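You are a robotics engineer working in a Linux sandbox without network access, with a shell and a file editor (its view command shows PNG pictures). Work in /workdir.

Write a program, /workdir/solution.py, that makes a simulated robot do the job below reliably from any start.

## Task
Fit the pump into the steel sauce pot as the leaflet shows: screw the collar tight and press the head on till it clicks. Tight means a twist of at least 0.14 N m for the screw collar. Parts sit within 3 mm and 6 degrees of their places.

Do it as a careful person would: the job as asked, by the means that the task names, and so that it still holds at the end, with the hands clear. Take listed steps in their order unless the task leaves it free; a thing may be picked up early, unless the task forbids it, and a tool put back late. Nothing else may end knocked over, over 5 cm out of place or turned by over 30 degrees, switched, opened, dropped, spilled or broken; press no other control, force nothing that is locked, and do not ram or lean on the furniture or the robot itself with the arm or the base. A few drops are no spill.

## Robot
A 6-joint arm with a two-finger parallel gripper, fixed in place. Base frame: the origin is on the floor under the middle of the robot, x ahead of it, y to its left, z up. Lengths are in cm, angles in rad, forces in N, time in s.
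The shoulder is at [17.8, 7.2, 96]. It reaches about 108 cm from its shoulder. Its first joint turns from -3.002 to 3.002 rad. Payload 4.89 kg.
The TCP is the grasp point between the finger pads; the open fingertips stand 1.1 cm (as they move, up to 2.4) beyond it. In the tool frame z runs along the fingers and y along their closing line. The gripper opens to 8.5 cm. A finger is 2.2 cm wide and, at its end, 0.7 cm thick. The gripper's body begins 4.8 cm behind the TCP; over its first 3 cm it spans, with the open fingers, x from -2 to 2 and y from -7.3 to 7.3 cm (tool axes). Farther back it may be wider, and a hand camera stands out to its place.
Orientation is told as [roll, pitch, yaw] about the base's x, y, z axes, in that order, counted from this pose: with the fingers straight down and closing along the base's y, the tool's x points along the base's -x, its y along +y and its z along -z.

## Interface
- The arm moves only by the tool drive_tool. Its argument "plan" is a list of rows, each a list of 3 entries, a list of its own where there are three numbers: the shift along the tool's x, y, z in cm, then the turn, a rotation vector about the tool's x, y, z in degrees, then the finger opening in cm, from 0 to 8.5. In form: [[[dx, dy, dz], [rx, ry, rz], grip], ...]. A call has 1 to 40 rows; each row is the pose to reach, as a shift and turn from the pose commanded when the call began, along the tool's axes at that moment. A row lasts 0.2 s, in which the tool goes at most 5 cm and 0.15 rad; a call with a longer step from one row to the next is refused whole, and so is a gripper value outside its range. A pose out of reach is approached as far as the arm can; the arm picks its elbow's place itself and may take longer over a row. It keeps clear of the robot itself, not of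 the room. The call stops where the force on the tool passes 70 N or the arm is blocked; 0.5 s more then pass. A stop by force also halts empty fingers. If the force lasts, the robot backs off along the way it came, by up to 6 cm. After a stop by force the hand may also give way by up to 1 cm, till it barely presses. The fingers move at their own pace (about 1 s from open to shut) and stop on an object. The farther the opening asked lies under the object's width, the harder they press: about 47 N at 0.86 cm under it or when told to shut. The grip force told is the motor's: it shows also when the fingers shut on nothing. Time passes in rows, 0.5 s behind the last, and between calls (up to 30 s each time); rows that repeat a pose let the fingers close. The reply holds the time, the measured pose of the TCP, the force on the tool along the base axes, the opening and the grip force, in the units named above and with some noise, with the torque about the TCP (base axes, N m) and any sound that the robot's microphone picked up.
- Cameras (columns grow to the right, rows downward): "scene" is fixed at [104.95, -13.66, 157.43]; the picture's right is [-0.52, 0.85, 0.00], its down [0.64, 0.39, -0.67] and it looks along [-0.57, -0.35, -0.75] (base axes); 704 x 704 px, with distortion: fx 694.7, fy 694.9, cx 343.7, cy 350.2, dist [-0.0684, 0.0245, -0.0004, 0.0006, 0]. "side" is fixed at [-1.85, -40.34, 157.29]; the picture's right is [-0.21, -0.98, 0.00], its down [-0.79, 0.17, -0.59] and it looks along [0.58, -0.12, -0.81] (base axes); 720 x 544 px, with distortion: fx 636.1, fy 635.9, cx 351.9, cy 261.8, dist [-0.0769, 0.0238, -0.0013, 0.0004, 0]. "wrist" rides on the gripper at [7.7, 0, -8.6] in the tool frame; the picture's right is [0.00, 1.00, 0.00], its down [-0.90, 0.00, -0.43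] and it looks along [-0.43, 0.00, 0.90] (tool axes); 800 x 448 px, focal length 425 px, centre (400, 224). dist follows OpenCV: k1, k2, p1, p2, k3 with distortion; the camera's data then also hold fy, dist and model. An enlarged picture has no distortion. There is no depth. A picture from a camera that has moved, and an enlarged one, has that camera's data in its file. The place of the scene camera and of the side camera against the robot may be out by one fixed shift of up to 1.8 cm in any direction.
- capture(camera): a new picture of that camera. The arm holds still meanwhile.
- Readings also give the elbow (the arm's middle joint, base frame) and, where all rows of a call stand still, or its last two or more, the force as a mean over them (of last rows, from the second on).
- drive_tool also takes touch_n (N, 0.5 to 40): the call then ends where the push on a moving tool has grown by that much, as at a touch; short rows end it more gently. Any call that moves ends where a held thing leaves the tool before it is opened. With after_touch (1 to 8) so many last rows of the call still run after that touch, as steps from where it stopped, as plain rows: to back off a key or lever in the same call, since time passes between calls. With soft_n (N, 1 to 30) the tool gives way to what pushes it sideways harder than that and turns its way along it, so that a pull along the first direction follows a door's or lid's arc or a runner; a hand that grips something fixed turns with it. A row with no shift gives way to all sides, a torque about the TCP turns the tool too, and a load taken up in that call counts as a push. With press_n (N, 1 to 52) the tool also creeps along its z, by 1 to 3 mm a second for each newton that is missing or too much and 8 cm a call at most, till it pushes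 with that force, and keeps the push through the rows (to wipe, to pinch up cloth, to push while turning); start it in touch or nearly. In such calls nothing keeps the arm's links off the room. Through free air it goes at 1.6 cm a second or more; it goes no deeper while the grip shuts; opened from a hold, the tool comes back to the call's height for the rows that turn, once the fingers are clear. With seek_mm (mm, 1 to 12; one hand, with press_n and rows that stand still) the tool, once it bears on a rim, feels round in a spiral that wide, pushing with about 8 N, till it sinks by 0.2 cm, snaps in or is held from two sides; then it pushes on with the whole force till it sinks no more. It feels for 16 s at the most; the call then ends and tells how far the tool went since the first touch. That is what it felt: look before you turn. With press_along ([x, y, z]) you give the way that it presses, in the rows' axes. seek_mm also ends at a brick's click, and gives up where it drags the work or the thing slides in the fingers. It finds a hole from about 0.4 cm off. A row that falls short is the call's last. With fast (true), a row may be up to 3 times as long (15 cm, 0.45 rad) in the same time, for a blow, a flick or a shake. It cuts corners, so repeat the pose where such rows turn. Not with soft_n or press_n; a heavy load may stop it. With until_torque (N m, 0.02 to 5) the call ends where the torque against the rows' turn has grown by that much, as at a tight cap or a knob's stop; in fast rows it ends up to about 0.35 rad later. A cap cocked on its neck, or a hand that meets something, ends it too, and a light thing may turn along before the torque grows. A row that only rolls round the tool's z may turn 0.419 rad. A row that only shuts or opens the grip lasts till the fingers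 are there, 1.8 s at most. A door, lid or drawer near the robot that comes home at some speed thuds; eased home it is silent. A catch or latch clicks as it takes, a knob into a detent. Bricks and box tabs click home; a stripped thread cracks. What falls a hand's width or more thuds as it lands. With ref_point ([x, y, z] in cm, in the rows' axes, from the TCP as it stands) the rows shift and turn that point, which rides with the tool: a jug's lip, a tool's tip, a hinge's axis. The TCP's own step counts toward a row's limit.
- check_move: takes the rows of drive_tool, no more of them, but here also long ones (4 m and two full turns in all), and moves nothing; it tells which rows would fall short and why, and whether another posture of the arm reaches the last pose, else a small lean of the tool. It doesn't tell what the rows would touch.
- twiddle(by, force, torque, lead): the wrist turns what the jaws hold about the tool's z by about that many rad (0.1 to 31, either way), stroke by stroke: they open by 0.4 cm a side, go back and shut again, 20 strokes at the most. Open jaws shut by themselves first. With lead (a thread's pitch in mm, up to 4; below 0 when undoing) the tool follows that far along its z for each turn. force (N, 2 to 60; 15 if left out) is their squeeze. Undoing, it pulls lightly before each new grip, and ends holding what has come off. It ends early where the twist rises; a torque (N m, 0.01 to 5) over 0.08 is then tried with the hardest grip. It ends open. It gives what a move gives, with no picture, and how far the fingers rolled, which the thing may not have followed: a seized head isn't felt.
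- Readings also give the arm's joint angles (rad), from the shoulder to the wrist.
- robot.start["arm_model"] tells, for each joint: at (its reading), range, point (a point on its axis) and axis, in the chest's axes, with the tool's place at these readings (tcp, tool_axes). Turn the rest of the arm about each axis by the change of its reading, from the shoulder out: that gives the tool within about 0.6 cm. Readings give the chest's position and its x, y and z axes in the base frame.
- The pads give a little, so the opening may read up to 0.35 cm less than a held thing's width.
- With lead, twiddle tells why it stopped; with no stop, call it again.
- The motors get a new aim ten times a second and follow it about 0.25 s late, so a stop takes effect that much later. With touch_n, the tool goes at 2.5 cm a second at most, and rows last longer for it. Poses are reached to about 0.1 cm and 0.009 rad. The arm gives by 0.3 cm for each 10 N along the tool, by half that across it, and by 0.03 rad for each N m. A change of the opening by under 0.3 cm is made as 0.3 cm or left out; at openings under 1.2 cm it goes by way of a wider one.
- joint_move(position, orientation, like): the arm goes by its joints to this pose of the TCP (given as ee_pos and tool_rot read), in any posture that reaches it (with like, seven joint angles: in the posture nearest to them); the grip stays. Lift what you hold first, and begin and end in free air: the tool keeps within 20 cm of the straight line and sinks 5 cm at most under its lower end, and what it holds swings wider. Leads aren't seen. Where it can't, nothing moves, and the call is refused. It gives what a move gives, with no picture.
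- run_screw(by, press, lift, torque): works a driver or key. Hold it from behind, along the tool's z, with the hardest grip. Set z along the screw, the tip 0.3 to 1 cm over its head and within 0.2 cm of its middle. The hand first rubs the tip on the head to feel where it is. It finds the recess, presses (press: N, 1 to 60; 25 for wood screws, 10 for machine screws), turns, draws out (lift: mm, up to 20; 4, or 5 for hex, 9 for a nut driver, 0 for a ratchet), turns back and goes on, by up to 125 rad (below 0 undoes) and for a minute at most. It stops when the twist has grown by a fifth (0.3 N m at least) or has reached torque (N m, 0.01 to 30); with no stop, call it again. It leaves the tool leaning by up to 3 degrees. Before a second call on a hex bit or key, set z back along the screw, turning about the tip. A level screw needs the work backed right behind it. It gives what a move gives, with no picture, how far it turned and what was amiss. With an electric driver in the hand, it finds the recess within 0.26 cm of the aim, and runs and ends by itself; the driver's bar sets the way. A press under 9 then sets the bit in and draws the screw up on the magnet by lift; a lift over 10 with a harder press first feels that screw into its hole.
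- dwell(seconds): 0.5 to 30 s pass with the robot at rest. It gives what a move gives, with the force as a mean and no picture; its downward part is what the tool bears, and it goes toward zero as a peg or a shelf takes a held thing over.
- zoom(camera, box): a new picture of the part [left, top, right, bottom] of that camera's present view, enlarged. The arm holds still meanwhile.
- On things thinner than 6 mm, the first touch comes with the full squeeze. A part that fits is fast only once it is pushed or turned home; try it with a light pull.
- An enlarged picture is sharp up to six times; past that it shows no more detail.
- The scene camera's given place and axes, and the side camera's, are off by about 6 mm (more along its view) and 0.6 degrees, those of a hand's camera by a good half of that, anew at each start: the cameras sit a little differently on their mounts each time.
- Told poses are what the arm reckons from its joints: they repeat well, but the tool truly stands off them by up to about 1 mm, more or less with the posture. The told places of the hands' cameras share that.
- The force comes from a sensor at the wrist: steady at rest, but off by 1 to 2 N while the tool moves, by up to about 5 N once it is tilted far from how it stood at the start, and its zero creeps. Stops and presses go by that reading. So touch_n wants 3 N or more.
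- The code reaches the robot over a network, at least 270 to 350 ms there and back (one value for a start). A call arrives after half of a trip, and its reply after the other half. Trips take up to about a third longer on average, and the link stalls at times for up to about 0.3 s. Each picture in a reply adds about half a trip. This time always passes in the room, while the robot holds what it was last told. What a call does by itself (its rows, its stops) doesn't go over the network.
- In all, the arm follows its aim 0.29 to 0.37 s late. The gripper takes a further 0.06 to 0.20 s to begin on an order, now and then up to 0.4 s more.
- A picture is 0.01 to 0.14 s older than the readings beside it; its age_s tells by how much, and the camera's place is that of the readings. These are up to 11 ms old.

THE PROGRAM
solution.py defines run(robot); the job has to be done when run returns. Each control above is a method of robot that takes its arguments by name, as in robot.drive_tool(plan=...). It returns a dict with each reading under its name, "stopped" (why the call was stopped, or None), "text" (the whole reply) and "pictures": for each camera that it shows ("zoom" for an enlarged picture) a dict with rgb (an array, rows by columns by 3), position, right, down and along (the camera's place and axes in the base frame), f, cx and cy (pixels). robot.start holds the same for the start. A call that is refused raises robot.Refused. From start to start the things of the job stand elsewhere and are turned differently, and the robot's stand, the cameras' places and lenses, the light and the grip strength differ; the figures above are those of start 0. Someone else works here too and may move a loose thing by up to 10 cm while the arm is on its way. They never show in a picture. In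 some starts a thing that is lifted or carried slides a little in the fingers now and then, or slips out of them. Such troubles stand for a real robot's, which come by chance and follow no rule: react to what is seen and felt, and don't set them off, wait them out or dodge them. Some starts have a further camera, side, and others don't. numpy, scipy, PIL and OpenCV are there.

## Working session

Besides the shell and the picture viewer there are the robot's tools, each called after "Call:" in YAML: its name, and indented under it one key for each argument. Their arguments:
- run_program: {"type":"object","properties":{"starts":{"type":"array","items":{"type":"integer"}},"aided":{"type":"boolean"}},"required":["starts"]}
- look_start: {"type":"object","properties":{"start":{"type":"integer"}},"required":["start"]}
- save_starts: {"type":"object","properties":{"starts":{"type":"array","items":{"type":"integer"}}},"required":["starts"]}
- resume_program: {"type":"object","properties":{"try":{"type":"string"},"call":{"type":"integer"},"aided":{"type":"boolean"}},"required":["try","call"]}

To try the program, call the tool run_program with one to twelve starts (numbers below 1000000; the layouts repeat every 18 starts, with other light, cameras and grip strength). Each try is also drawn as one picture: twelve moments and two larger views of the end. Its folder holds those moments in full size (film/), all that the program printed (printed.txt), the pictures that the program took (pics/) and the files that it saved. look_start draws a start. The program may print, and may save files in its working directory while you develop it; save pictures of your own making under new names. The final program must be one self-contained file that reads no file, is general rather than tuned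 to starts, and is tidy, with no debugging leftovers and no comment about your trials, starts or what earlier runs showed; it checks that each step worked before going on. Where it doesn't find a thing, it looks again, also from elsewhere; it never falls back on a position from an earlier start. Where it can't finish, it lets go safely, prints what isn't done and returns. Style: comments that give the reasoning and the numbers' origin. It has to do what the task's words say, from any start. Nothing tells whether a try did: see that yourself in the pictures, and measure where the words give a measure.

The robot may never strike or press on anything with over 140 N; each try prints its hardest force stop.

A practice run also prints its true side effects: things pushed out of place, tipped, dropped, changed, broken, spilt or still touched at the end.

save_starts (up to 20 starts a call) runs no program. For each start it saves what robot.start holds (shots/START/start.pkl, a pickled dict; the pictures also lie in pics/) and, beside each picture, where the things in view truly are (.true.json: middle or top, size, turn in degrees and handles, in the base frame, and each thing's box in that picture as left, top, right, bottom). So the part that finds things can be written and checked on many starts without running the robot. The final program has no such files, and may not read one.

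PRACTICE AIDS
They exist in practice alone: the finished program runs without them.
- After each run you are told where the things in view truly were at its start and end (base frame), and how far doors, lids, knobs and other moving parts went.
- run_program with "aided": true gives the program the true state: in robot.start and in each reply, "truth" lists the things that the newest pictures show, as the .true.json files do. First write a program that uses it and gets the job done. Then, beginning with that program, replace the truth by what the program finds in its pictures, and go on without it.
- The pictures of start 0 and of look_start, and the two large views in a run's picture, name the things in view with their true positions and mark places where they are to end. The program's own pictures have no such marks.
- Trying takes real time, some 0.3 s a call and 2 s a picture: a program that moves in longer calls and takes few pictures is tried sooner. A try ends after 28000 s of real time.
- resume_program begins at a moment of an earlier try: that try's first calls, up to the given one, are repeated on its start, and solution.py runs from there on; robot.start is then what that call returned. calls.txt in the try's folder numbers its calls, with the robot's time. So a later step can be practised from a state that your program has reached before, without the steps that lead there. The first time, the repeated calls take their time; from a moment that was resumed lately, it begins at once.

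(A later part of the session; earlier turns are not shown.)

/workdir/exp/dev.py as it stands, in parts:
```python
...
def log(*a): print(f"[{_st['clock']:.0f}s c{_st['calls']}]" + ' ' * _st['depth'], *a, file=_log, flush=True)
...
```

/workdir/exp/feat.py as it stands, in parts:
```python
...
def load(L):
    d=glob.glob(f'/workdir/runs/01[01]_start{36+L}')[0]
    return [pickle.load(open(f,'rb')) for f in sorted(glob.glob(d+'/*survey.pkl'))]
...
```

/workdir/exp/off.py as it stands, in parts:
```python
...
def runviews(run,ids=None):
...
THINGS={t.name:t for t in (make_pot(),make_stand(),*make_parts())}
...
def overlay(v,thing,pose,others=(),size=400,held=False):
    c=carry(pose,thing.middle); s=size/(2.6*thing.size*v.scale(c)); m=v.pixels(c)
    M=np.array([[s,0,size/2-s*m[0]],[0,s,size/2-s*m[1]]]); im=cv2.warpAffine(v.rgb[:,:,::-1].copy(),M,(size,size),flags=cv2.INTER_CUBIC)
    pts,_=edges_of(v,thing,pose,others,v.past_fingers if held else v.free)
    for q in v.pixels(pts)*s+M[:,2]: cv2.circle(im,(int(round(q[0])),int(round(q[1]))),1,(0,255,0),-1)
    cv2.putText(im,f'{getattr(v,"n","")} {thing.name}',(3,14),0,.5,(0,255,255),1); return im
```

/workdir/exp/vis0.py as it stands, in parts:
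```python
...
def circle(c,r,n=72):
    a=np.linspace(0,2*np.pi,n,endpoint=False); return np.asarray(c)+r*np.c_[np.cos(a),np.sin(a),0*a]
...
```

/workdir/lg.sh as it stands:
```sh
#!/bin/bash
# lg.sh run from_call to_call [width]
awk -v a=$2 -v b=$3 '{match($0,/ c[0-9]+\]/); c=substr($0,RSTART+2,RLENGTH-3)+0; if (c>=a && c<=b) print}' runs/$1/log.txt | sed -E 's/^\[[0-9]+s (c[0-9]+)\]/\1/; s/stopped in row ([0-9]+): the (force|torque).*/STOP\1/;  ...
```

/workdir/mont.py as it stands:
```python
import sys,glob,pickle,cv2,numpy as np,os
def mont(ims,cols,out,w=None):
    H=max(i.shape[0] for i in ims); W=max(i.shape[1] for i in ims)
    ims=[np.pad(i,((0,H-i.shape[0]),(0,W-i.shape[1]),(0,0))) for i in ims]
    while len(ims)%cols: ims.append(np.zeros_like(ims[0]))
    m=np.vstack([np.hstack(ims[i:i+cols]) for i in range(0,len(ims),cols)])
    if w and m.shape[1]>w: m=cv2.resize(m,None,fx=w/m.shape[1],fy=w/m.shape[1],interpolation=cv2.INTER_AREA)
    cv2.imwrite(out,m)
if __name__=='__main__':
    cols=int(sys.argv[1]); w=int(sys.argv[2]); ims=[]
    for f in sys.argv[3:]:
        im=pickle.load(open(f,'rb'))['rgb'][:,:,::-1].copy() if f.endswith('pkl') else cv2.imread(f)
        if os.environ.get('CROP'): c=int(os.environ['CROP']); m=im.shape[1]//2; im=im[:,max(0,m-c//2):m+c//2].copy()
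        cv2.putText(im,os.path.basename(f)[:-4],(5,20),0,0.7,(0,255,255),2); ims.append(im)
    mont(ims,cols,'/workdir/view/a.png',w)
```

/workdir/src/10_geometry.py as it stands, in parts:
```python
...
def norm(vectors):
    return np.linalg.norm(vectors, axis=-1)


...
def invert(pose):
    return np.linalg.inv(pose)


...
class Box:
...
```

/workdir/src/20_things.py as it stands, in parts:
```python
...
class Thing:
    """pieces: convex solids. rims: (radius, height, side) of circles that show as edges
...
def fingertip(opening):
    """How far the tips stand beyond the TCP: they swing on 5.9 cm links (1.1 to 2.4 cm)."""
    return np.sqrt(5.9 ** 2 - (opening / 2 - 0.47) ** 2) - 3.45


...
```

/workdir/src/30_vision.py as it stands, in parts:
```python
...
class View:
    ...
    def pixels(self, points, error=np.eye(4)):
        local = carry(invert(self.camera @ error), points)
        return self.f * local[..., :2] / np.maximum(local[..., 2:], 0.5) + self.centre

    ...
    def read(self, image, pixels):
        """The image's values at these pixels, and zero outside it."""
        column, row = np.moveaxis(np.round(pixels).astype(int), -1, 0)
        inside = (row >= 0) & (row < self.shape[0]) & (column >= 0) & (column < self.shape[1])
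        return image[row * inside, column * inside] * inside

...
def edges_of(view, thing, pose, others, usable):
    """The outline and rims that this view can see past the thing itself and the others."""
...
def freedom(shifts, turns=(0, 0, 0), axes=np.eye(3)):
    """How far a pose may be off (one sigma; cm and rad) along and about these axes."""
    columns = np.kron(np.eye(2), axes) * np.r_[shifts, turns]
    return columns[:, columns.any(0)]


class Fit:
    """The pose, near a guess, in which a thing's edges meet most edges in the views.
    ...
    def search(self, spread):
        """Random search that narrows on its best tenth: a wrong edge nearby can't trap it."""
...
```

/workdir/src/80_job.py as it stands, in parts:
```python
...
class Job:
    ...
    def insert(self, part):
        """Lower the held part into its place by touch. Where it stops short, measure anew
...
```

View /workdir/view/a.png

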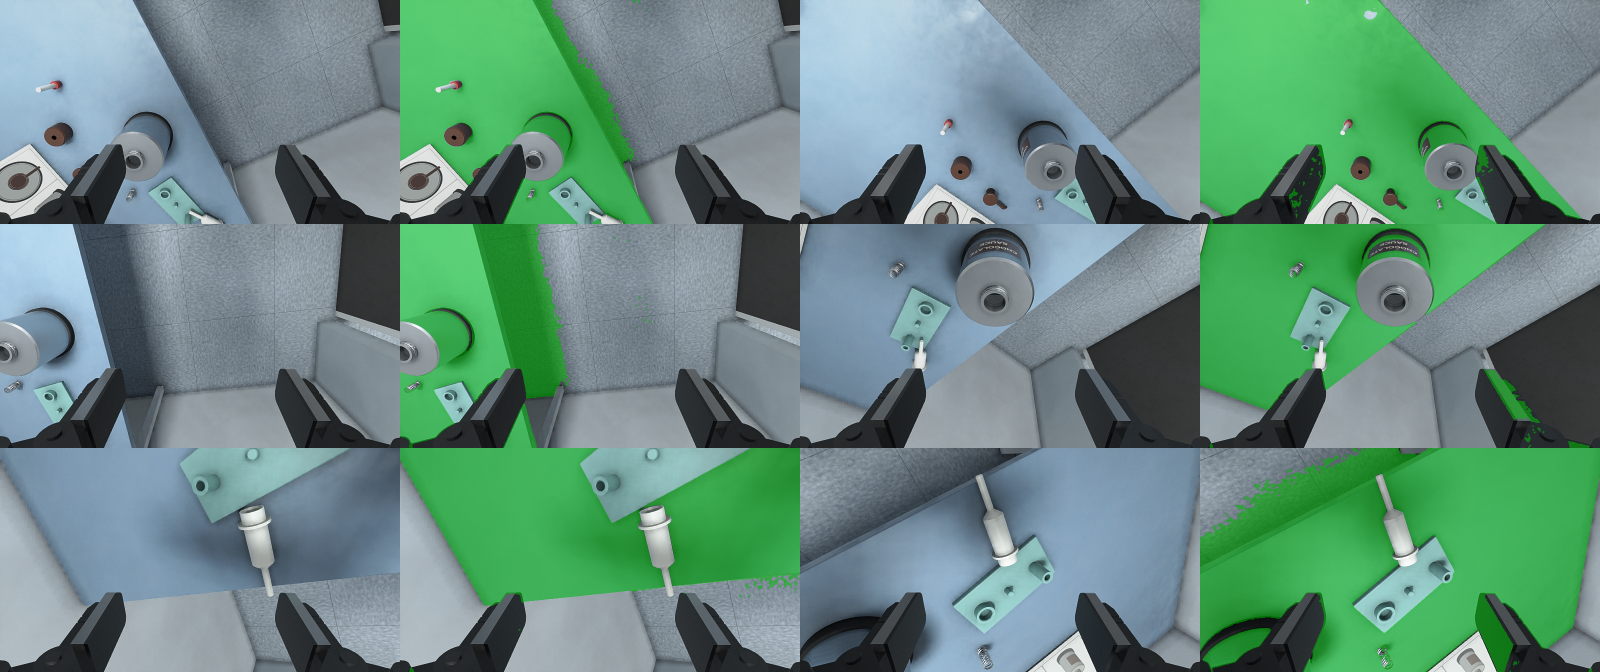

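```bash
cd /workdir && ./lg.sh 018_start7 205 229 170 | grep -v -E "fit pot|stand|find (co|ba|pl|sp)"; ./lg.sh 018_start15 259 263 170 | grep -v -E "fit pot|stand"; ./lg.sh 018_start3 70 82 170 | grep -v -E "fit pot|stand"; ./lg.sh 018_start12 215 262 170 | grep -v -E "fit pot|stand"
```

```text
c205 fit head v[54] q0.87 w117 <[41.46 29.51 73.98] tilt0.0 yaw22> moved [-0.04 0.02 0.] E [-0.13 -0.02 0.03] tilt 0 
c208 drive 12 {'touch_n': 4.0} [41.43, 29.51, 77.98] F [0.3, 0.4, 0.7] Mz -0.01 w 5.05 q7 -2.436 
c210 > insert head
c210 > sight head 2.27
c211 drive 40 {} [42.05, 32.55, 83.42] F [0.2, 0.1, 0.1] Mz -0.05 w 2.88 q7 -1.52 stopped in row 13: the held thing left the tool; the commanded pose is now the measured 
c211 !! Setback('the head slipped out of the fingers')
c211 > back_off
c213 > fit head
c213 > measure_label
c215 > survey
c225 > take_stock .
c225 find head [56, 57, 58, 59, 60] [(1.23, 4, [43.1, 35.5, 75.2]), (0.43, 4, [66.4, 34.9, 75.9]), (0.39, 4, [71.8, 25.1, 75.9])]
c225 > examine head <[42.51 35.13 77.08] tilt180.0 yaw34>
c227 find head [61] [(0.89, 4, [43.1, 35.5, 75.2])]
c229 find head [61, 62] [(1.1, 4, [43.1, 35.5, 75.2])]
c229 fit head v[61, 62] q0.86 w206 <[42.43 35.21 77.18] tilt179.9 yaw31> moved [-0.12 0.1 0.1] E [-0.02 -0.02 0.13] tilt 180 
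c229 fit head v[61, 62] q0.50 w-2 <[43.1 33.8 74.28] tilt56.8 yaw26> moved [0.22 -0.06 -0.36] E [0.26 -0.38 -0.75] tilt 180 
c229 fit head v[61, 62] q0.48 w-13 <[41.71 36.92 74.36] tilt71.5 yaw27> moved [0.01 -0.04 -0.61] E [0.02 0.23 -0.7] tilt 180 
c229 fit head v[61, 62] q0.44 w-37 <[42.9 35.44 73.39] tilt1.8 yaw32> moved [0.34 0.68 -0.57] E [0.41 0.21 -0.51] tilt 180 
c229 fit head v[61, 62] q0.76 w152 <[42.43 35.21 77.08] tilt180.0 yaw31> moved [0. -0. 0.] E [-0.02 -0.02 0.03] tilt 180 
c229 = True cpu2
c229 > direct_pick head <[42.43 35.21 77.08] tilt180.0 yaw31>
c229 > shifting_pick head
c229 > direct_pick head <[52.28 25.64 77.08] tilt180.0 yaw166>
c229 > direct_pick head <[52.11 25.32 77.08] tilt180.0 yaw136>
c229 > direct_pick head <[51.8 25.13 77.08] tilt180.0 yaw106>
c229 > direct_pick head <[52.28 25.64 77.08] tilt180.0 yaw166>
c229 > direct_pick head <[52.11 25.32 77.08] tilt180.0 yaw136>
c229 > direct_pick head <[51.8 25.13 77.08] tilt180.0 yaw106>
c229 > direct_pick head <[46.11 32.32 77.08] tilt180.0 yaw136>
c229 > direct_pick head <[51.8 25.13 77.08] tilt180.0 yaw106>
c229 > direct_pick head <[45.8 32.13 77.08] tilt180.0 yaw106>
c229 > direct_pick head <[51.8 25.13 77.08] tilt180.0 yaw106>
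c229 > direct_pick head <[45.8 32.13 77.08] tilt180.0 yaw106>
c229 > direct_pick head <[51.43 25.12 77.08] tilt180.0 yaw76>
c229 > direct_pick head <[46.08 33.31 77.08] tilt180.0 yaw-134>
c229 > direct_pick head <[51.43 25.12 77.08] tilt180.0 yaw76>
c229 > direct_pick head <[45.43 32.12 77.08] tilt180.0 yaw76>
c229 > direct_pick head <[51.43 25.12 77.08] tilt180.0 yaw76>
c229 > direct_pick head <[51.8 25.13 77.08] tilt180.0 yaw106>
c229 > direct_pick head <[52.27 26. 77.08] tilt180.0 yaw-164>
c229 > direct_pick head <[52.27 26. 77.08] tilt180.0 yaw-164>
c229 > direct_pick head <[51.09 26.29 77.08] tilt180.0 yaw-44>
c229 > direct_pick head <[52.28 25.64 77.08] tilt180.0 yaw166>
c229 !! Setback('there is no room to take the head')
c229 > back_off
c260 find head [69] [(0.93, 4, [56.6, 53.7, 75.2]), (0.37, 4, [67.4, 59.3, 75.6])]
c263 find head [69, 70] [(1.14, 4, [56.4, 53.7, 75.2]), (0.39, 4, [67.7, 49.9, 75.2]), (0.37, 4, [67.4, 59.3, 75.6])]
c263 fit head v[69, 70] q0.77 w146 <[56.97 53.31 77.11] tilt178.1 yaw152> moved [-0.05 -0.01 0.04] E [-0.01 0.02 0.04] tilt 180 
c263 fit head v[69, 70] q0.57 w41 <[57.8 54.92 74.13] tilt61.6 yaw153> moved [0.21 0.03 -0.49] E [0.18 0.31 -0.54] tilt 180 
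c263 fit head v[69, 70] q0.48 w-10 <[56.24 51.7 75.28] tilt90.2 yaw153> moved [0.05 0.02 -0.29] E [-0.07 -0.27 -0.28] tilt 180 
c263 fit head v[69, 70] q0.42 w-50 <[56.94 53.3 73.57] tilt4.5 yaw150> moved [0.14 0.37 -0.46] E [-0.14 0.07 -0.55] tilt 180 
c263 fit head v[69, 70] q0.75 w136 <[57.02 53.38 77.07] tilt180.0 yaw152> moved [0.01 0.02 0.] E [0. 0.04 0.02] tilt 180 
c263 = True cpu3
c263 > direct_pick head <[57.02 53.38 77.07] tilt180.0 yaw152>
c263 > shifting_pick head
c263 > direct_pick head <[49.86 33.5 77.07] tilt180.0 yaw106>
c263 > direct_pick head <[49.5 33.5 77.07] tilt180.0 yaw76>
c263 > direct_pick head <[59.17 27.69 77.07] tilt180.0 yaw136>
c263 > direct_pick head <[58.83 28.86 77.07] tilt180.0 yaw-104>
c263 > direct_pick head <[49.83 34.86 77.07] tilt180.0 yaw-104>
c263 > direct_pick head <[49.47 34.85 77.07] tilt180.0 yaw-74>
c263 > direct_pick head <[49.83 34.86 77.07] tilt180.0 yaw-104>
c263 > direct_pick head <[58.83 28.86 77.07] tilt180.0 yaw-104>
c263 > direct_pick head <[49.47 34.85 77.07] tilt180.0 yaw-74>
c263 > direct_pick head <[59.17 27.69 77.07] tilt180.0 yaw136>
c263 > direct_pick head <[49.86 33.5 77.07] tilt180.0 yaw106>
c263 > direct_pick head <[59.35 28.01 77.07] tilt180.0 yaw166>
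c263 > direct_pick head <[50.15 34.68 77.07] tilt180.0 yaw-134>
c263 > direct_pick head <[59.34 28.37 77.07] tilt180.0 yaw-164>
c263 > direct_pick head <[59.15 28.68 77.07] tilt180.0 yaw-134>
c263 !! Setback('there is no room to take the head')
c263 > back_off
c71 find spring [24, 25] [(0.58, 2, [-5.6, -51.2, 74.9]), (0.56, 2, [-1.8, -50.9, 75.9]), (0.38, 1, [-12.4, -45.5, 74.9])]
c71 fit spring v[24, 25] q0.39 w-31 <[-6.41 -52.35 75.11] tilt97.9 yaw-128> moved [0.39 0.11 0.01] E [-88.18 5.94 -0.93] tilt 0 
c71 fit spring v[24, 25] q0.32 w-38 <[-4.59 -50.43 74.54] tilt8.5 yaw2> moved [0.09 0.18 0.44] E [-87.36 6.7 0.52] tilt 0 
c71 fit spring v[24, 25] q0.39 w-30 <[-6.49 -52.32 74.85] tilt90.0 yaw-46> moved [-0.02 -0.01 0.] E [-88.19 5.93 -0.95] tilt 0 
c71 fit spring v[24, 25] q0.42 w-17 <[-1.72 -50.97 75.09] tilt4.3 yaw2> moved [0.01 0.04 1.01] E [-84.82 6.11 1.09] tilt 0 
c71 fit spring v[24, 25] q0.32 w-49 <[-1.4 -52.6 75.12] tilt102.1 yaw-82> moved [0.17 -0.27 -0.11] E [-84.94 6.08 -1.06] tilt 0 
c71 fit spring v[24, 25] q0.42 w-18 <[-1.8 -50.88 75.07] tilt0.0 yaw2> moved [0.02 0.01 0.] E [-84.8 6.12 1.07] tilt 0 
c71 = False cpu5
c71 > examine spring <[83.15 -56.94 74.07] tilt0.0 yaw0>
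c73 find spring [26] [(0.75, 2, [83.0, -56.8, 75.9])]
c75 find spring [26, 27] [(0.95, 1, [83.2, -56.9, 75.9])]
c75 fit spring v[26, 27] q0.81 w67 <[83.13 -56.95 74.] tilt1.0 yaw-10> moved [-0. 0. -0.08] E [0.15 0.07 -0.] tilt 0 
c75 fit spring v[26, 27] q0.80 w64 <[83.16 -56.92 74.07] tilt0.0 yaw-10> moved [0.01 0.01 0.] E [0.16 0.08 0.07] tilt 0 
c75 = True cpu1
c75 > direct_pick spring <[83.16 -56.92 74.07] tilt0.0 yaw-10>
c75 > shifting_pick spring
c75 !! Setback('there is no room to take the spring')
c75 > back_off
c77 > fit spring
c77 > examine spring <[83.16 -56.92 74.07] tilt0.0 yaw-10>
c79 find spring [28] [(0.74, 2, [83.0, -56.8, 75.9])]
c81 find spring [28, 29] [(0.96, 1, [83.2, -57.0, 75.9])]
c81 fit spring v[28, 29] q0.82 w68 <[83.14 -56.95 74.02] tilt0.7 yaw7> moved [0. 0.05 -0.05] E [0.15 0.07 0.02] tilt 0 
c81 fit spring v[28, 29] q0.81 w66 <[83.16 -56.92 74.07] tilt0.0 yaw7> moved [0.01 0.01 0.] E [0.16 0.08 0.07] tilt 0 
c81 = True cpu1
c81 > direct_pick spring <[83.16 -56.92 74.07] tilt0.0 yaw7>
c81 = (<[83.16 -56.92 74.07] tilt0.0 yaw-129>,<[0.34 -0.41 4.58] tilt155.0 yaw-50>,1.56,1.30) cpu0
c81 > take spring <[83.16 -56.92 74.07] tilt0.0 yaw-129> <[0.34 -0.41 4.58] tilt155.0 yaw-50> 1.56 1.30
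c215 drive 3 {} [31.55, 43.48, 96.34] F [-2.31, -0.04, 27.4] Mz 0.01 w 3.68 q7 -2.538 
c216 drive 3 {} [31.53, 43.49, 96.33] F [-1.32, 0.34, 31.33] Mz 0.01 w 3.68 q7 -2.536 
c217 drive 3 {} [31.52, 43.51, 96.32] F [-1.36, 0.28, 33.74] Mz 0.01 w 3.68 q7 -2.536 
c218 drive 3 {} [31.55, 43.49, 96.32] F [-1.84, 0.68, 38.14] Mz 0.02 w 3.68 q7 -2.538 
c219 drive 3 {} [31.61, 43.59, 96.21] F [-1.21, 0.96, 38.96] Mz 0.01 w 3.64 q7 -2.536 
c220 drive 3 {} [31.53, 43.7, 96.0] F [-3.31, 6.3, 37.51] Mz -0.01 w 3.52 q7 -2.538 
c221 drive 3 {} [31.52, 43.71, 95.98] F [-2.74, 6.07, 39.17] Mz 0.0 w 3.52 q7 -2.536 
c222 drive 3 {} [31.54, 43.68, 95.93] F [-3.34, 7.1, 42.9] Mz 0.0 w 3.52 q7 -2.538 
c223 drive 3 {} [31.52, 43.64, 95.41] F [-1.68, 5.21, 33.68] Mz 0.0 w 3.52 q7 -2.536 
c224 drive 3 {} [31.55, 43.65, 95.4] F [-3.69, 4.88, 36.09] Mz -0.01 w 3.52 q7 -2.536 
c225 drive 3 {} [31.53, 43.65, 95.39] F [-2.91, 5.36, 40.22] Mz 0.0 w 3.52 q7 -2.536 
c226 drive 3 {} [31.53, 43.65, 95.37] F [-2.85, 5.18, 42.45] Mz -0.01 w 3.52 q7 -2.534 
c227 drive 3 {} [31.55, 43.65, 95.3] F [-2.88, 4.9, 44.76] Mz -0.01 w 3.52 q7 -2.534 
c228 drive 3 {} [31.58, 43.66, 95.23] F [-3.09, 4.6, 46.79] Mz -0.01 w 3.52 q7 -2.534 
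c229 drive 3 {} [31.61, 43.61, 95.05] F [-1.79, 4.95, 47.75] Mz 0.0 w 3.56 q7 -2.536 
c230 drive 3 {} [31.61, 43.6, 94.98] F [-2.37, 4.14, 48.79] Mz -0.01 w 3.56 q7 -2.536 
c231 drive 3 {} [31.63, 43.57, 94.87] F [-0.95, 4.2, 49.91] Mz 0.0 w 3.6 q7 -2.536 
c234 > confirm head
c234 > inspect head (0,1.50,3)
c238 fit head v[54, 55] q0.80 w179 <[31.58 43.24 92.04] tilt10.7 yaw-1> moved [-0.1 0.32 0.46] E [-0.01 -0.1 0.03] tilt 11 
c238 fit head v[54, 55] q0.80 w179 <[31.58 43.24 92.04] tilt10.8 yaw-1> moved [-0.1 0.32 -1.04] E [-0.01 -0.1 0.03] tilt 11 
c238 fit head v[54, 55] q0.23 w-158 <[31.97 43.35 93.39] tilt0.2 yaw-1> moved [0.26 0.08 -1.15] E [0.35 -0.28 1.43] tilt 11 
c238 = <[31.58 43.24 92.04] tilt10.8 yaw-1> cpu1
c238 = False cpu1
c238 !! Setback("the head doesn't sit right")
c238 > back_off
c240 > fit head
c240 > confirm head
c240 > inspect head (0,1.50,3)
c244 fit head v[56, 57] q0.82 w189 <[31.58 43.24 92.03] tilt10.4 yaw-1> moved [-0.02 0.29 0.45] E [-0.02 -0.11 0.02] tilt 11 
c244 fit head v[56, 57] q0.82 w188 <[31.58 43.23 92.03] tilt10.6 yaw-1> moved [-0.02 0.29 -1.05] E [-0.02 -0.11 0.02] tilt 11 
c244 fit head v[56, 57] q0.20 w-180 <[31.51 43.25 93.44] tilt1.0 yaw0> moved [-0.1 0. -1.11] E [-0.1 -0.31 1.47] tilt 11 
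c244 = <[31.58 43.24 92.03] tilt10.4 yaw-1> cpu1
c244 = False cpu1
c244 > measure_label
c246 > direct_pick head <[31.58 43.24 92.03] tilt10.4 yaw-1>
c246 = (<[31.58 43.24 92.03] tilt10.4 yaw-1>,<[0. 0. 3.98] tilt180.0 yaw0>,3.76,1.30) cpu0
c246 > take head <[31.58 43.24 92.03] tilt10.4 yaw-1> <[0. 0. 3.98] tilt180.0 yaw0> 3.76 1.30
c248 fit head v[59] q0.87 w117 <[31.56 43.26 92.03] tilt10.4 yaw-1> moved [-0.01 0.02 0.] E [-0.03 -0.09 0.02] tilt 11 
c251 drive 12 {'touch_n': 4.0} [31.7, 43.95, 95.96] F [-0.3, -0.9, -0.2] Mz 0.0 w 5.04 q7 -2.299 
c253 > insert head
c253 > sight head 6.26
c256 fit head v[61] q0.85 w83 <[29.41 51.39 92.55] tilt0.9 yaw-2> moved [0.03 -0.03 0.02] E [-0.03 0.02 0.03] tilt 2 
c256 fit head v[61] q0.95 w104 <[29.61 51.38 92.67] tilt4.9 yaw-2> moved [0.1 -0.04 0.18] E [0.05 0.01 0.31] tilt 2 
c256 fit plunger v[60] q0.96 w38 <[31.65 43.36 85.79] tilt0.1 yaw-180> moved [-0.05 0.03 0.] E [0.04 -0.05 -0.02] tilt 0 
c256 = [31.64 43.35 92.37] cpu0
c260 drive 11 {'touch_n': 4.0} [31.77, 43.37, 96.27] F [-0.1, -0.5, 0.9] Mz -0.01 w 3.64 q7 -2.389 STOP7
c260 > press_head
c261 drive 3 {} [31.8, 43.38, 96.23] F [0.11, -0.2, 3.69] Mz -0.01 w 3.64 q7 -2.389 
c262 drive 3 {} [31.85, 43.4, 96.17] F [-0.11, -0.44, 5.67] Mz -0.01 w 3.64 q7 -2.389 
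```

```bash
cd /workdir && python - <<'E'
import pickle,glob,numpy as np
last=None
for f in sorted(glob.glob('runs/018_start10/v*.pkl')):
    p=pickle.load(open(f,'rb'))
    for t in p['truth'] or []:
        if 'leaflet' in t['name'] and t['centre'][0]<10:
            if t['centre']!=last: print(f[-8:],t['centre'],p['tool'][:3,3].round(1))
            last=t['centre']
E
grep -E "> examine" runs/018_start10/log.txt | sed -E 's/ +/ /g' | cut -c1-80 | head -24
```

```text
v044.pkl [-21.0, -86.7, 87.3] [  6.8 -79.   88.1]
v077.pkl [-32.2, -86.7, 87.3] [-12.6 -75.3  90.8]
v138.pkl [-32.1, -87.6, 87.3] [ -5.6 -79.8  88.3]
[52s c23] > examine barrel <[ 85.98 -43.7 74.78] tilt84.4 yaw36>
[90s c31] > examine barrel <[ 85.67 -43.12 75.6 ] tilt89.3 yaw-55>
[131s c45] > examine barrel <[ 59.63 -26.12 74.44] tilt84.6 yaw2>
[163s c59] > examine barrel <[ 73.11 -61.62 74.78] tilt84.4 yaw180>
[203s c67] > examine barrel <[ 52.32 -59.16 85.18] tilt180.0 yaw-74>
[232s c75] > examine barrel <[ 62.4 -68.47 74.78] tilt84.4 yaw-168>
[285s c97] > examine barrel <[ 2.62 -77.81 74.78] tilt84.4 yaw180>
[317s c105] > examine barrel <[ -8.09 -56.09 74.78] tilt84.4 yaw-96>
[338s c113] > examine barrel <[ 63.82 -61.54 85.18] tilt180.0 yaw-74>
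[365s c125] > examine barrel <[ 73.08 -61.59 74.78] tilt84.4 yaw180>
[398s c133] > examine barrel <[ 52.42 -59.1 85.18] tilt180.0 yaw-74>
[426s c141] > examine barrel <[ 62.35 -68.51 74.78] tilt84.4 yaw-168>
[490s c163] > examine barrel <[ 2.47 -77.77 74.78] tilt84.4 yaw180>
[525s c171] > examine barrel <[ 63.77 -61.54 85.18] tilt180.0 yaw-74>
[552s c183] > examine barrel <[ 73.02 -61.64 74.78] tilt84.4 yaw180>
[592s c191] > examine barrel <[ 52.43 -59.15 85.18] tilt180.0 yaw-74>
[618s c199] > examine barrel <[ 62.41 -68.56 74.78] tilt84.4 yaw-168>
[678s c221] > examine barrel <[ -3.47 -64.42 74.78] tilt84.4 yaw144>
[718s c229] > examine barrel <[ 63.7 -61.58 85.18] tilt180.0 yaw-74>
[747s c241] > examine barrel <[ 73.11 -61.61 74.78] tilt84.4 yaw180>
[786s c249] > examine barrel <[ 52.43 -59.09 85.18] tilt180.0 yaw-74>
[815s c257] > examine barrel <[ 62.46 -68.43 74.78] tilt84.4 yaw-168>
[868s c279] > examine barrel <[ 63.69 -61.49 85.18] tilt180.0 yaw-74>
[904s c287] > examine barrel <[ -3.55 -64.44 74.78] tilt84.4 yaw144>
```

```bash
cd /workdir && ./lg.sh 018_start6 180 250 150 | grep -E "take head|left the|drive .* w 5"; for r in runs/01[58]_*; do echo -n "$r: "; grep -B1 "snap" $r/log.txt | head -1 | sed -E 's/.*F (\[[^]]*\]).*w ([0-9.]+).*/\1 \2/' | tr '\n' ' '; grep -A1 "> sight head" $r/log.txt | grep -c . | tr '\n' ' '; grep -E "^\[[^]]*\] +> take head" $r/log.txt | head -1| sed -E 's/ +/ /g' | cut -d'>' -f3; done
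```

```text
c181 > take head <[37.56 -41.37 74.03] tilt0.0 yaw124> <[0. 0. 3.98] tilt180.0 yaw-10> 3.76 1.30
c185 drive 12 {'touch_n': 4.0} [37.58, -41.35, 77.97] F [0.0, 0.3, 0.7] Mz 0.01 w 5.05 q7 -0.038 
c188 drive 38 {} [42.17, -47.53, 96.66] F [0.1, 0.6, 0.2] Mz -0.02 w 2.89 q7 -0.74 stopped in row 16: the held thing left the tool; the commanded pose
c206 > take head <[49.36 -36.24 75.23] tilt75.0 yaw40> <[0. 1.11 4.23] tilt155.0 yaw90> 3.76 1.30
c211 drive 12 {'touch_n': 4.0} [51.99, -38.99, 77.41] F [-0.8, -2.2, 0.2] Mz -0.24 w 5.05 q7 0.112 
c213 drive 4 {} [52.01, -38.98, 80.36] F [-1.3, -1.7, -0.2] Mz -0.26 w 2.85 q7 0.103 stopped in row 4: the held thing left the tool; the commanded pos
c221 > take head <[49.51 -37.85 75.23] tilt75.0 yaw53> <[-0.23 1.32 3.93] tilt126.0 yaw100> 3.76 1.30
c226 drive 12 {'touch_n': 4.0} [52.28, -39.85, 77.52] F [-0.5, -0.9, -0.3] Mz -0.05 w 5.05 q7 -0.281 
c229 drive 40 {} [51.84, -42.79, 94.27] F [0.0, 0.6, -0.4] Mz 0.02 w 2.85 q7 0.047 thud stopped in row 13: the held thing left the tool; the commanded
c249 > take head <[62.87 -51.52 75.23] tilt75.0 yaw-44> <[-0. -1.34 4.19] tilt144.0 yaw-90> 3.76 1.30
runs/015_start0: [-1.54, 1.76, 34.67] 3.72 2  <[0. 0. 3.98] tilt180.0 yaw10
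runs/015_start13: 2  <[0. 0. 3.98] tilt180.0 yaw10
runs/015_start4: 0 runs/015_start5: [0.06, -0.64, 18.19] 3.73 2  <[0. 0. 3.98] tilt180.0 yaw10
runs/015_start8: [-0.82, -0.97, 35.43] 3.72 2  <[0. 0. 3.98] tilt180.0 yaw-10
runs/015_start9: [0.05, 3.62, 32.63] 3.67 2  <[0. 0. 3.98] tilt180.0 yaw-30
runs/018_start1: [-1.0, 2.17, 31.09] 3.72 2  <[0. 0. 3.98] tilt180.0 yaw10
runs/018_start10: 0 runs/018_start11: [-0.29, -0.39, 32.62] 3.71 2  <[-0.47 -0.17 3.98] tilt180.0 yaw20
runs/018_start12: [0.37, -2.2, 32.2] 3.64 5  <[0. 0. 3.98] tilt180.0 yaw10
runs/018_start13: [0.84, 1.67, 31.04] 3.71 2  <[0. 0. 3.98] tilt180.0 yaw10
runs/018_start14: [-0.93, 0.89, 24.91] 3.77 2  <[0. 0. 3.98] tilt180.0 yaw-40
runs/018_start15: 2  <[0. 0. 3.98] tilt180.0 yaw10
runs/018_start2: [0.34, 1.96, 20.57] 3.72 2  <[0. 0. 3.98] tilt180.0 yaw10
runs/018_start3: [-0.11, -0.42, 21.2] 3.76 2  <[0. 0. 3.98] tilt180.0 yaw0
runs/018_start4: [-0.97, 2.07, 28.76] 3.76 2  <[0. 0. 3.98] tilt180.0 yaw0
runs/018_start6: [0.78, 3.11, 24.64] 3.76 8  <[0. 0. 3.98] tilt180.0 yaw-10
runs/018_start7: 2  <[0. 0. 3.98] tilt180.0 yaw-40
```

```bash
cd /workdir && cat > exp/holds.py <<'E'
import sys,re,glob,numpy as np
for f in sorted(sum([glob.glob(f'/workdir/runs/{p}*/log.txt') for p in sys.argv[2:]],[])):
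    L=open(f).read().split('\n'); s=''
    for i,l in enumerate(L):
        if '> measure_hold' in l:
            r=[]
            for m in L[i+1:i+4]:
                k=re.search(r'fit (\w+) v\[(\d+)\] q([\d.]+) .*tilt([\d.]+) .*TRUE err \[([^]]*)\] tilt (\d+)',m)
                if k and (not r or k[1]==r[0][0]): r.append((k[1],k[2],float(k[3]),np.linalg.norm(np.array(k[5].split(),float)),float(k[4])-int(k[6])))
            if r and (r[0][3]>float(sys.argv[1]) or abs(r[0][4])>2.5): s+=f"\n   {r[0][0]} v{r[0][1]} "+' | '.join(f"q{q:.2f} e{e:.2f} t{t:.1f}" for _,_,q,e,t in r)
    if s: print(f.split('/')[-2],s)
E
python exp/holds.py 0.25 014 015 018; grep -h "left the tool" runs/01[458]*/log.txt | sed -E 's/ +/ /g' | cut -c1-120
```

```text
015_start13 
   spring v25 q0.78 e0.27 t-1.2 | q0.90 e0.24 t0.1
018_start1 
   barrel v21 q0.89 e0.14 t2.9 | q0.94 e0.26 t3.4
   barrel v23 q0.88 e0.17 t2.9 | q0.92 e0.24 t3.7
   barrel v25 q0.83 e0.30 t2.7 | q0.91 e0.20 t-0.3
018_start11 
   collar v45 q0.72 e0.61 t1.1 | q0.96 e0.18 t-0.6
018_start12 
   head v53 q0.58 e0.14 t-9.8 | q0.71 e0.08 t-7.4
018_start13 
   spring v25 q0.98 e0.16 t2.7 | q0.99 e0.18 t2.9
   spring v27 q0.99 e0.14 t3.4 | q0.98 e0.14 t3.6
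[474s c196] drive 27 {} [39.96, 57.29, 87.02] F [0.8, -0.4, 0.4] Mz -0.01 w 2.85 q7 -0.604 stopped in row 8: the held th
[120s c42] drive 38 {'touch_n': 4.0} [51.4, 41.59, 90.5] F [-0.8, -0.5, 1.4] Mz -0.11 w 1.6 q7 -1.248 stopped in row 27:
[208s c75] drive 13 {} [33.67, 51.32, 94.9] F [-0.5, -0.3, 0.1] Mz 0.0 w 0.73 q7 -1.773 thud stopped in row 13: the held
[650s c244] drive 16 {} [42.94, 40.44, 93.23] F [0.5, -0.5, 1.3] Mz 0.01 w 2.88 q7 1.803 thud stopped in row 11: the hel
[483s c188] drive 38 {} [42.17, -47.53, 96.66] F [0.1, 0.6, 0.2] Mz -0.02 w 2.89 q7 -0.74 stopped in row 16: the held th
[544s c213] drive 4 {} [52.01, -38.98, 80.36] F [-1.3, -1.7, -0.2] Mz -0.26 w 2.85 q7 0.103 stopped in row 4: the held t
[589s c229] drive 40 {} [51.84, -42.79, 94.27] F [0.0, 0.6, -0.4] Mz 0.02 w 2.85 q7 0.047 thud stopped in row 13: the he
[550s c211] drive 40 {} [42.05, 32.55, 83.42] F [0.2, 0.1, 0.1] Mz -0.05 w 2.88 q7 -1.52 stopped in row 13: the held thi
```

```bash
cd /workdir && python - <<'E'
import sys
sys.path.insert(0,'/workdir/exp')
from off import *
out=[]
for run,ids in (('018_start12',[53,61]),('018_start1',[21,25]),('018_start11',[45]),('018_start13',[25])):
    eye,V,st=runviews(run,ids)
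    for n in ids:
        r=[r for r in st['fits'] if r['views']==[n]][0]
        out.append(overlay(V[n],THINGS[r['name']],r['guess'],(),450,True))
        print(run,n,[t for t in V[n].truth if r['name'] in t['name']],V[n].tool[:3,2],V[n].tool[:3,1])
mont(out,3,'/workdir/view/a.png',1350)
E
./lg.sh 018_start1 52 92 140 | grep -v -E "fit pot|stand|find" | head -50; ./lg.sh 018_start13 58 80 140 | grep -v -E "stand|find" | head -40
```

```text
018_start12 53 [{'name': 'pump head', 'centre': [30.4, 50.6, 94.2], 'size': [3.8, 8.4, 3.1], 'yaw': 88.0, 'tilt': 10, 'foot_top_z': [92.4, 96.1]}] [ 0.01  0.   -1.  ] [ 0.14 -0.99 -0.  ]
018_start12 61 [{'name': 'pump head', 'centre': [31.7, 51.3, 94.1], 'size': [3.8, 8.4, 3.1], 'yaw': 88.0, 'tilt': 2, 'foot_top_z': [92.4, 95.9]}] [ 0. -0. -1.] [-0.02 -1.    0.  ]
018_start1 21 [{'name': 'pump barrel', 'centre': [59.5, -42.6, 90.5], 'size': [3.5, 3.5, 11.2], 'yaw': -90.0, 'tilt': 42, 'foot_top_z': [84.8, 96.2]}] [ 0.14 -0.47 -0.87] [ 0.71 -0.57  0.41]
018_start1 25 [{'name': 'pump barrel', 'centre': [59.5, -42.8, 90.5], 'size': [3.5, 3.5, 11.2], 'yaw': -95.0, 'tilt': 41, 'foot_top_z': [84.7, 96.3]}] [ 0.13 -0.47 -0.87] [ 0.7  -0.58  0.42]
018_start11 45 [{'name': 'screw collar', 'centre': [42.2, 42.9, 95.9], 'size': [4.9, 4.9, 3.4], 'yaw': -45.0, 'tilt': 1, 'foot_top_z': [94.2, 97.6]}] [ 0. -0. -1.] [ 0.5   0.86 -0.  ]
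018_start13 25 [{'name': 'pump spring', 'centre': [45.2, 61.0, 91.9], 'size': [1.6, 1.5, 3.6], 'yaw': 127.0, 'tilt': 2, 'foot_top_z': [90.1, 93.7]}] [-0.01 -0.   -1.  ] [ 1. -0. -0.]
c52 fit barrel v[19] q0.87 w111 <[63.2 -41.13 86.71] tilt43.7 yaw46> moved [-0.01 -0.08 -0.08] E [0.01 -0.08 -0.04] tilt 44 
c52 fit barrel v[19] q0.98 w144 <[63.27 -41. 86.77] tilt45.7 yaw46> moved [-0.02 -0.17 -0.18] E [0.02 -0.13 -0.12] tilt 44 
c52 = [52.77 -40.61 86.57] cpu1
c56 drive 38 {'touch_n': 4.0} [53.33, -38.88, 91.8] F [-2.9, 1.1, -3.2] Mz 0.39 w 2.51 q7 1.161 STOP25
c57 > sight barrel 0.87
c60 fit barrel v[21] q0.89 w117 <[63.16 -41.08 86.42] tilt44.9 yaw46> moved [-0.01 -0.09 -0.09] E [0.04 -0.08 -0.11] tilt 42 
c60 fit barrel v[21] q0.94 w133 <[63.15 -41.13 86.38] tilt45.4 yaw46> moved [-0.04 -0.19 -0.18] E [0.02 -0.17 -0.19] tilt 42 
c60 = [52.75 -40.61 86.57] cpu0
c64 drive 38 {'touch_n': 4.0} [53.38, -38.95, 90.37] F [-4.3, -0.5, -3.9] Mz 0.34 w 2.47 q7 1.162 STOP28
c65 > sight barrel 0.87
c68 fit barrel v[23] q0.88 w114 <[63.3 -41.28 86.52] tilt44.9 yaw47> moved [0.03 -0.09 -0.03] E [0.05 -0.11 -0.12] tilt 42 
c68 fit barrel v[23] q0.92 w128 <[63.32 -41.28 86.52] tilt45.7 yaw47> moved [0.01 -0.16 -0.09] E [0.04 -0.17 -0.17] tilt 42 
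c68 = [52.76 -40.62 86.57] cpu0
c72 drive 37 {'touch_n': 4.0} [53.45, -38.78, 92.16] F [-4.1, -0.9, -3.4] Mz 0.37 w 2.47 q7 1.173 STOP24
c73 > sight barrel 0.87
c76 fit barrel v[25] q0.83 w103 <[63.11 -41.58 86.23] tilt43.7 yaw45> moved [-0.07 -0.11 -0.1] E [0.02 -0.2 -0.22] tilt 41 
c76 fit barrel v[25] q0.91 w125 <[62.94 -41.84 86.15] tilt40.7 yaw44> moved [-0.09 -0.04 0.04] E [-0.03 -0.17 -0.1] tilt 41 
c76 = [52.75 -40.61 86.57] cpu0
c80 drive 38 {'touch_n': 4.0} [53.22, -39.2, 89.62] F [-3.0, 0.4, -1.7] Mz 0.39 w 2.47 q7 1.171 STOP33
c82 > confirm barrel
c82 > inspect barrel (0,1.50,3)
c86 fit barrel v[26, 27] q0.81 w112 <[52.71 -40.44 77.04] tilt0.5 yaw50> moved [-0.08 0.09 0.07] E [0.03 0.01 0.04] tilt 0 
c86 fit barrel v[26, 27] q0.46 w-15 <[51.56 -39.56 77.3] tilt9.4 yaw50> moved [-0.46 0.31 -1.26] E [-0.46 0.32 0.23] tilt 0 
c86 fit barrel v[26, 27] q0.13 w-153 <[52.87 -40.7 80.04] tilt1.5 yaw50> moved [-0.03 0.02 0.06] E [0.08 -0.08 3.04] tilt 0 
c86 = <[52.71 -40.44 77.04] tilt0.5 yaw50> cpu1
c86 = True cpu1
c86 > fit spring
c86 > examine spring <[57.4 -53.25 73.97] tilt0.0 yaw0>
c90 fit spring v[28, 29] q0.86 w79 <[57.62 -53.24 73.85] tilt3.5 yaw1> moved [0.03 0.02 -0.13] E [0.11 -0.04 -0.16] tilt 0 
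c90 fit spring v[28, 29] q0.42 w-22 <[55.47 -54.73 73.96] tilt73.4 yaw41> moved [-0.39 -0.23 -0.27] E [-0.59 -0.44 -1.32] tilt 0 
c90 fit spring v[28, 29] q0.83 w74 <[57.42 -53.23 73.97] tilt0.0 yaw8> moved [-0.09 0.01 0.] E [0.02 -0.03 -0.03] tilt 0 
c90 fit plunger v[28, 29] q0.74 w98 <[56.59 -58.32 73.99] tilt1.0 yaw-1> moved [0.02 -0.13 0.02] E [-0.05 -0.07 -0.02] tilt 0 
c90 fit plunger v[28, 29] q0.68 w72 <[56.54 -58.25 73.97] tilt0.0 yaw-2> moved [-0.02 0.03 0.] E [-0.06 -0.05 -0.04] tilt 0 
c90 = True cpu2
c90 > direct_pick spring <[57.42 -53.23 73.97] tilt0.0 yaw8>
c90 = (<[57.42 -53.23 73.97] tilt0.0 yaw6>,<[-0.1 -0.11 4.34] tilt180.0 yaw50>,1.56,1.30) cpu1
c90 > take spring <[57.42 -53.23 73.97] tilt0.0 yaw6> <[-0.1 -0.11 4.34] tilt180.0 yaw50> 1.56 1.30
c92 fit spring v[30] q0.91 w42 <[57.44 -53.22 73.97] tilt0.0 yaw6> moved [0.02 0.02 0.] E [0.04 -0.02 -0.03] tilt 0 
c58 > insert spring
c58 > sight spring 0.70
c60 fit pot v[22] q0.81 w329 <[53.08 63.54 74.12] tilt0.0 yaw0> moved [-0.02 0.1 0.] E [-0.02 0.04 0.12] tilt 0 
c61 fit spring v[23] q0.92 w17 <[60.67 60.57 89.91] tilt2.1 yaw40> moved [-0. -0.14 0.01] E [-0.03 -0.06 -0.09] tilt 2 
c61 fit spring v[23] q0.98 w20 <[60.66 60.48 89.92] tilt4.5 yaw40> moved [-0. -0.15 0.02] E [-0.04 -0.08 -0.08] tilt 2 
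c61 fit barrel v[22] q0.48 w-3 <[53.36 63.83 77.04] tilt1.3 yaw150> moved [0.07 0.08 0.] E [0.15 0.27 0.04] tilt 0 
c61 = [53.14 63.71 88.24] cpu1
c65 drive 13 {'touch_n': 4.0} [53.15, 63.61, 92.39] F [0.5, -0.5, 0.5] Mz 0.0 w 1.52 q7 2.32 STOP8
c66 > sight spring 0.70
c68 fit pot v[24] q0.79 w306 <[53. 63.55 74.12] tilt0.0 yaw0> moved [-0.08 0. 0.] E [-0.1 0.05 0.12] tilt 0 
c69 fit spring v[25] q0.98 w19 <[45.15 60.75 89.98] tilt4.7 yaw40> moved [0.01 0.01 -0.01] E [-0.03 -0.1 -0.12] tilt 2 
c69 fit spring v[25] q0.99 w20 <[45.15 60.74 89.96] tilt4.9 yaw40> moved [0.01 -0. -0.03] E [-0.04 -0.11 -0.14] tilt 2 
c69 fit barrel v[24] q0.74 w45 <[53.27 63.67 77.04] tilt1.3 yaw150> moved [-0.01 -0.17 0.] E [0.06 0.1 0.04] tilt 0 
c69 = [53.05 63.54 88.24] cpu1
c72 drive 15 {'touch_n': 4.0} [53.01, 63.48, 91.31] F [0.2, -0.3, -0.2] Mz 0.01 w 1.52 q7 2.318 STOP14
c73 > sight spring 0.70
c75 fit pot v[26] q0.79 w303 <[53.01 63.52 74.12] tilt0.0 yaw0> moved [0.02 -0.02 0.] E [-0.09 0.02 0.12] tilt 0 
c76 fit spring v[27] q0.99 w19 <[45.11 60.76 89.81] tilt4.4 yaw40> moved [0.01 -0.04 0.01] E [0.02 -0.11 -0.09] tilt 1 
c76 fit spring v[27] q0.98 w19 <[45.11 60.75 89.82] tilt4.6 yaw39> moved [0.01 -0.04 0.02] E [0.02 -0.11 -0.09] tilt 1 
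c76 fit barrel v[26] q0.72 w40 <[53.24 63.61 77.04] tilt1.3 yaw150> moved [-0.04 -0.03 0.] E [0.14 0.05 0.04] tilt 0 
c76 = [53.03 63.48 88.24] cpu1
c80 drive 14 {'touch_n': 4.0} [53.18, 63.41, 91.06] F [0.4, 0.4, 0.1] Mz 0.0 w 1.52 q7 2.323 
```

View /workdir/view/a.png

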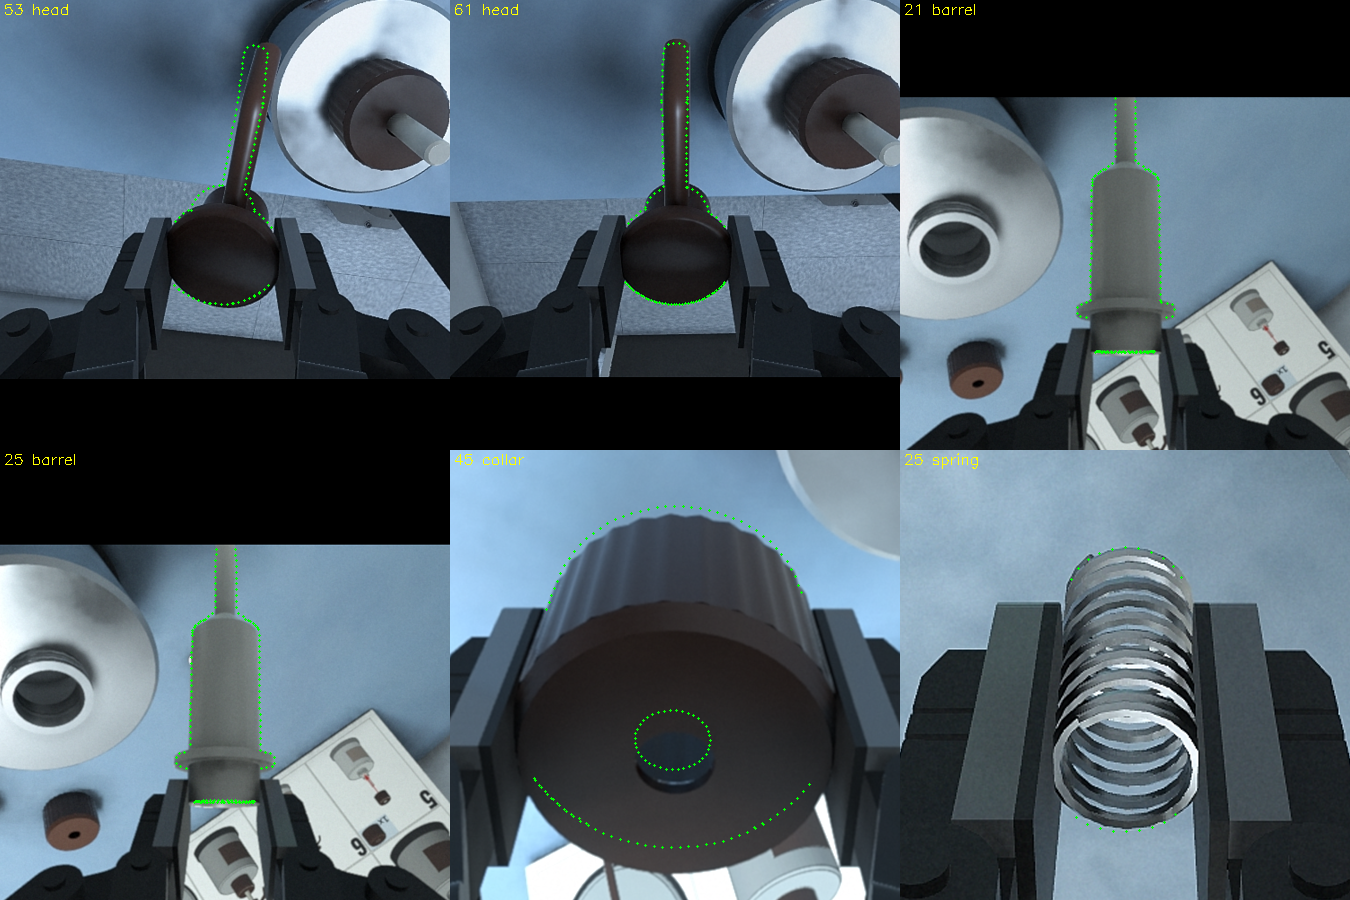

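```bash
cd /workdir/exp && cat > t9.py <<'E'
from off import *
def pads(half=1.1,inner=4.26,th=0.7,tip=None,L=3.75):
    tip=fingertip(8.5) if tip is None else tip
    return Thing('pads',[Box('black',(-half,half),np.multiply(s,(inner,inner+th)),(tip-L,tip)) for s in (1,-1)],(0,0,0),[],lathed=False)
if __name__=='__main__':
    out=[]
    for run in sorted(os.listdir('/workdir/runs')):
        if run[:3] not in('015','018'): continue
        eye,V,st=runviews(run,range(1,12)); P=pads(); res=[]
        for n in (1,3,4,6,8):
            v=V[n]; v.past_fingers=np.ones(v.shape,bool)
            f=Fit(P,v.tool,[v],freedom((.2,.2,.2),(0,0,0),v.tool[:3,:3]),held=True,reach=.5); res.append(np.r_[(invert(v.tool)@f.pose)[:3,3],f.quality])
        print(run,np.median(res,0),np.std(res,0),'table',round(st['table'],2))
        if run in('018_start1','018_start13'):
            im=v.rgb[:,:,::-1].copy(); im=cv2.resize(im,None,fx=4,fy=4,interpolation=cv2.INTER_CUBIC)
            pts,_=edges_of(v,P,f.pose,(),v.past_fingers)
            for q in v.pixels(pts)*4+1.5: cv2.circle(im,(int(q[0]),int(q[1])),2,(0,255,0),-1)
            out+=[im[1100:1792,500:1192],im[1100:1792,2008:2700]]
    mont(out,4,'/workdir/view/a.png',1800)
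E
python t9.py
```

```text
015_start0 [-0.04  0.04  0.13  0.58] [0.02 0.02 0.06 0.04] table 73.89
015_start13 [-0.07 -0.01  0.16  0.66] [0.02 0.02 0.07 0.02] table 74.13
015_start4 [-0.1  -0.01  0.18  0.61] [0.02 0.02 0.09 0.03] table 73.99
015_start5 [-0.03 -0.03  0.19  0.76] [0.02 0.02 0.01 0.01] table 73.97
015_start8 [-0.08 -0.04  0.18  0.65] [0.02 0.02 0.01 0.01] table 73.98
015_start9 [-0.05 -0.    0.18  0.72] [0.01 0.02 0.03 0.01] table 74.05
018_start1 [-0.06  0.01  0.01  0.68] [0.02 0.02 0.12 0.03] table 73.97
018_start10 [-0.1  -0.04  0.18  0.74] [0.01 0.02 0.01 0.02] table 73.98
018_start11 [-0.1   0.06  0.15  0.64] [0.01 0.01 0.03 0.02] table 73.98
018_start12 [-0.02  0.01  0.14  0.69] [0.01 0.01 0.03 0.01] table 74.09
018_start13 [-0.07 -0.    0.15  0.64] [0.01 0.02 0.07 0.02] table 74.12
018_start14 [-0.07  0.    0.15  0.68] [0.01 0.02 0.03 0.01] table 74.04
018_start15 [-0.11 -0.01  0.16  0.76] [0.02 0.02 0.03 0.02] table 73.97
018_start2 [-0.05  0.    0.17  0.7 ] [0.01 0.02 0.06 0.01] table 73.98
018_start3 [-0.06 -0.02 -0.05  0.7 ] [0.02 0.02 0.06 0.02] table 74.07
018_start4 [-0.1   0.01  0.19  0.61] [0.02 0.01 0.09 0.03] table 73.99
018_start6 [-0.07 -0.    0.21  0.61] [0.01 0.01 0.08 0.02] table 74.03
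018_start7 [-0.06  0.01  0.26  0.6 ] [0.01 0.02 0.05 0.01] table 73.98
```

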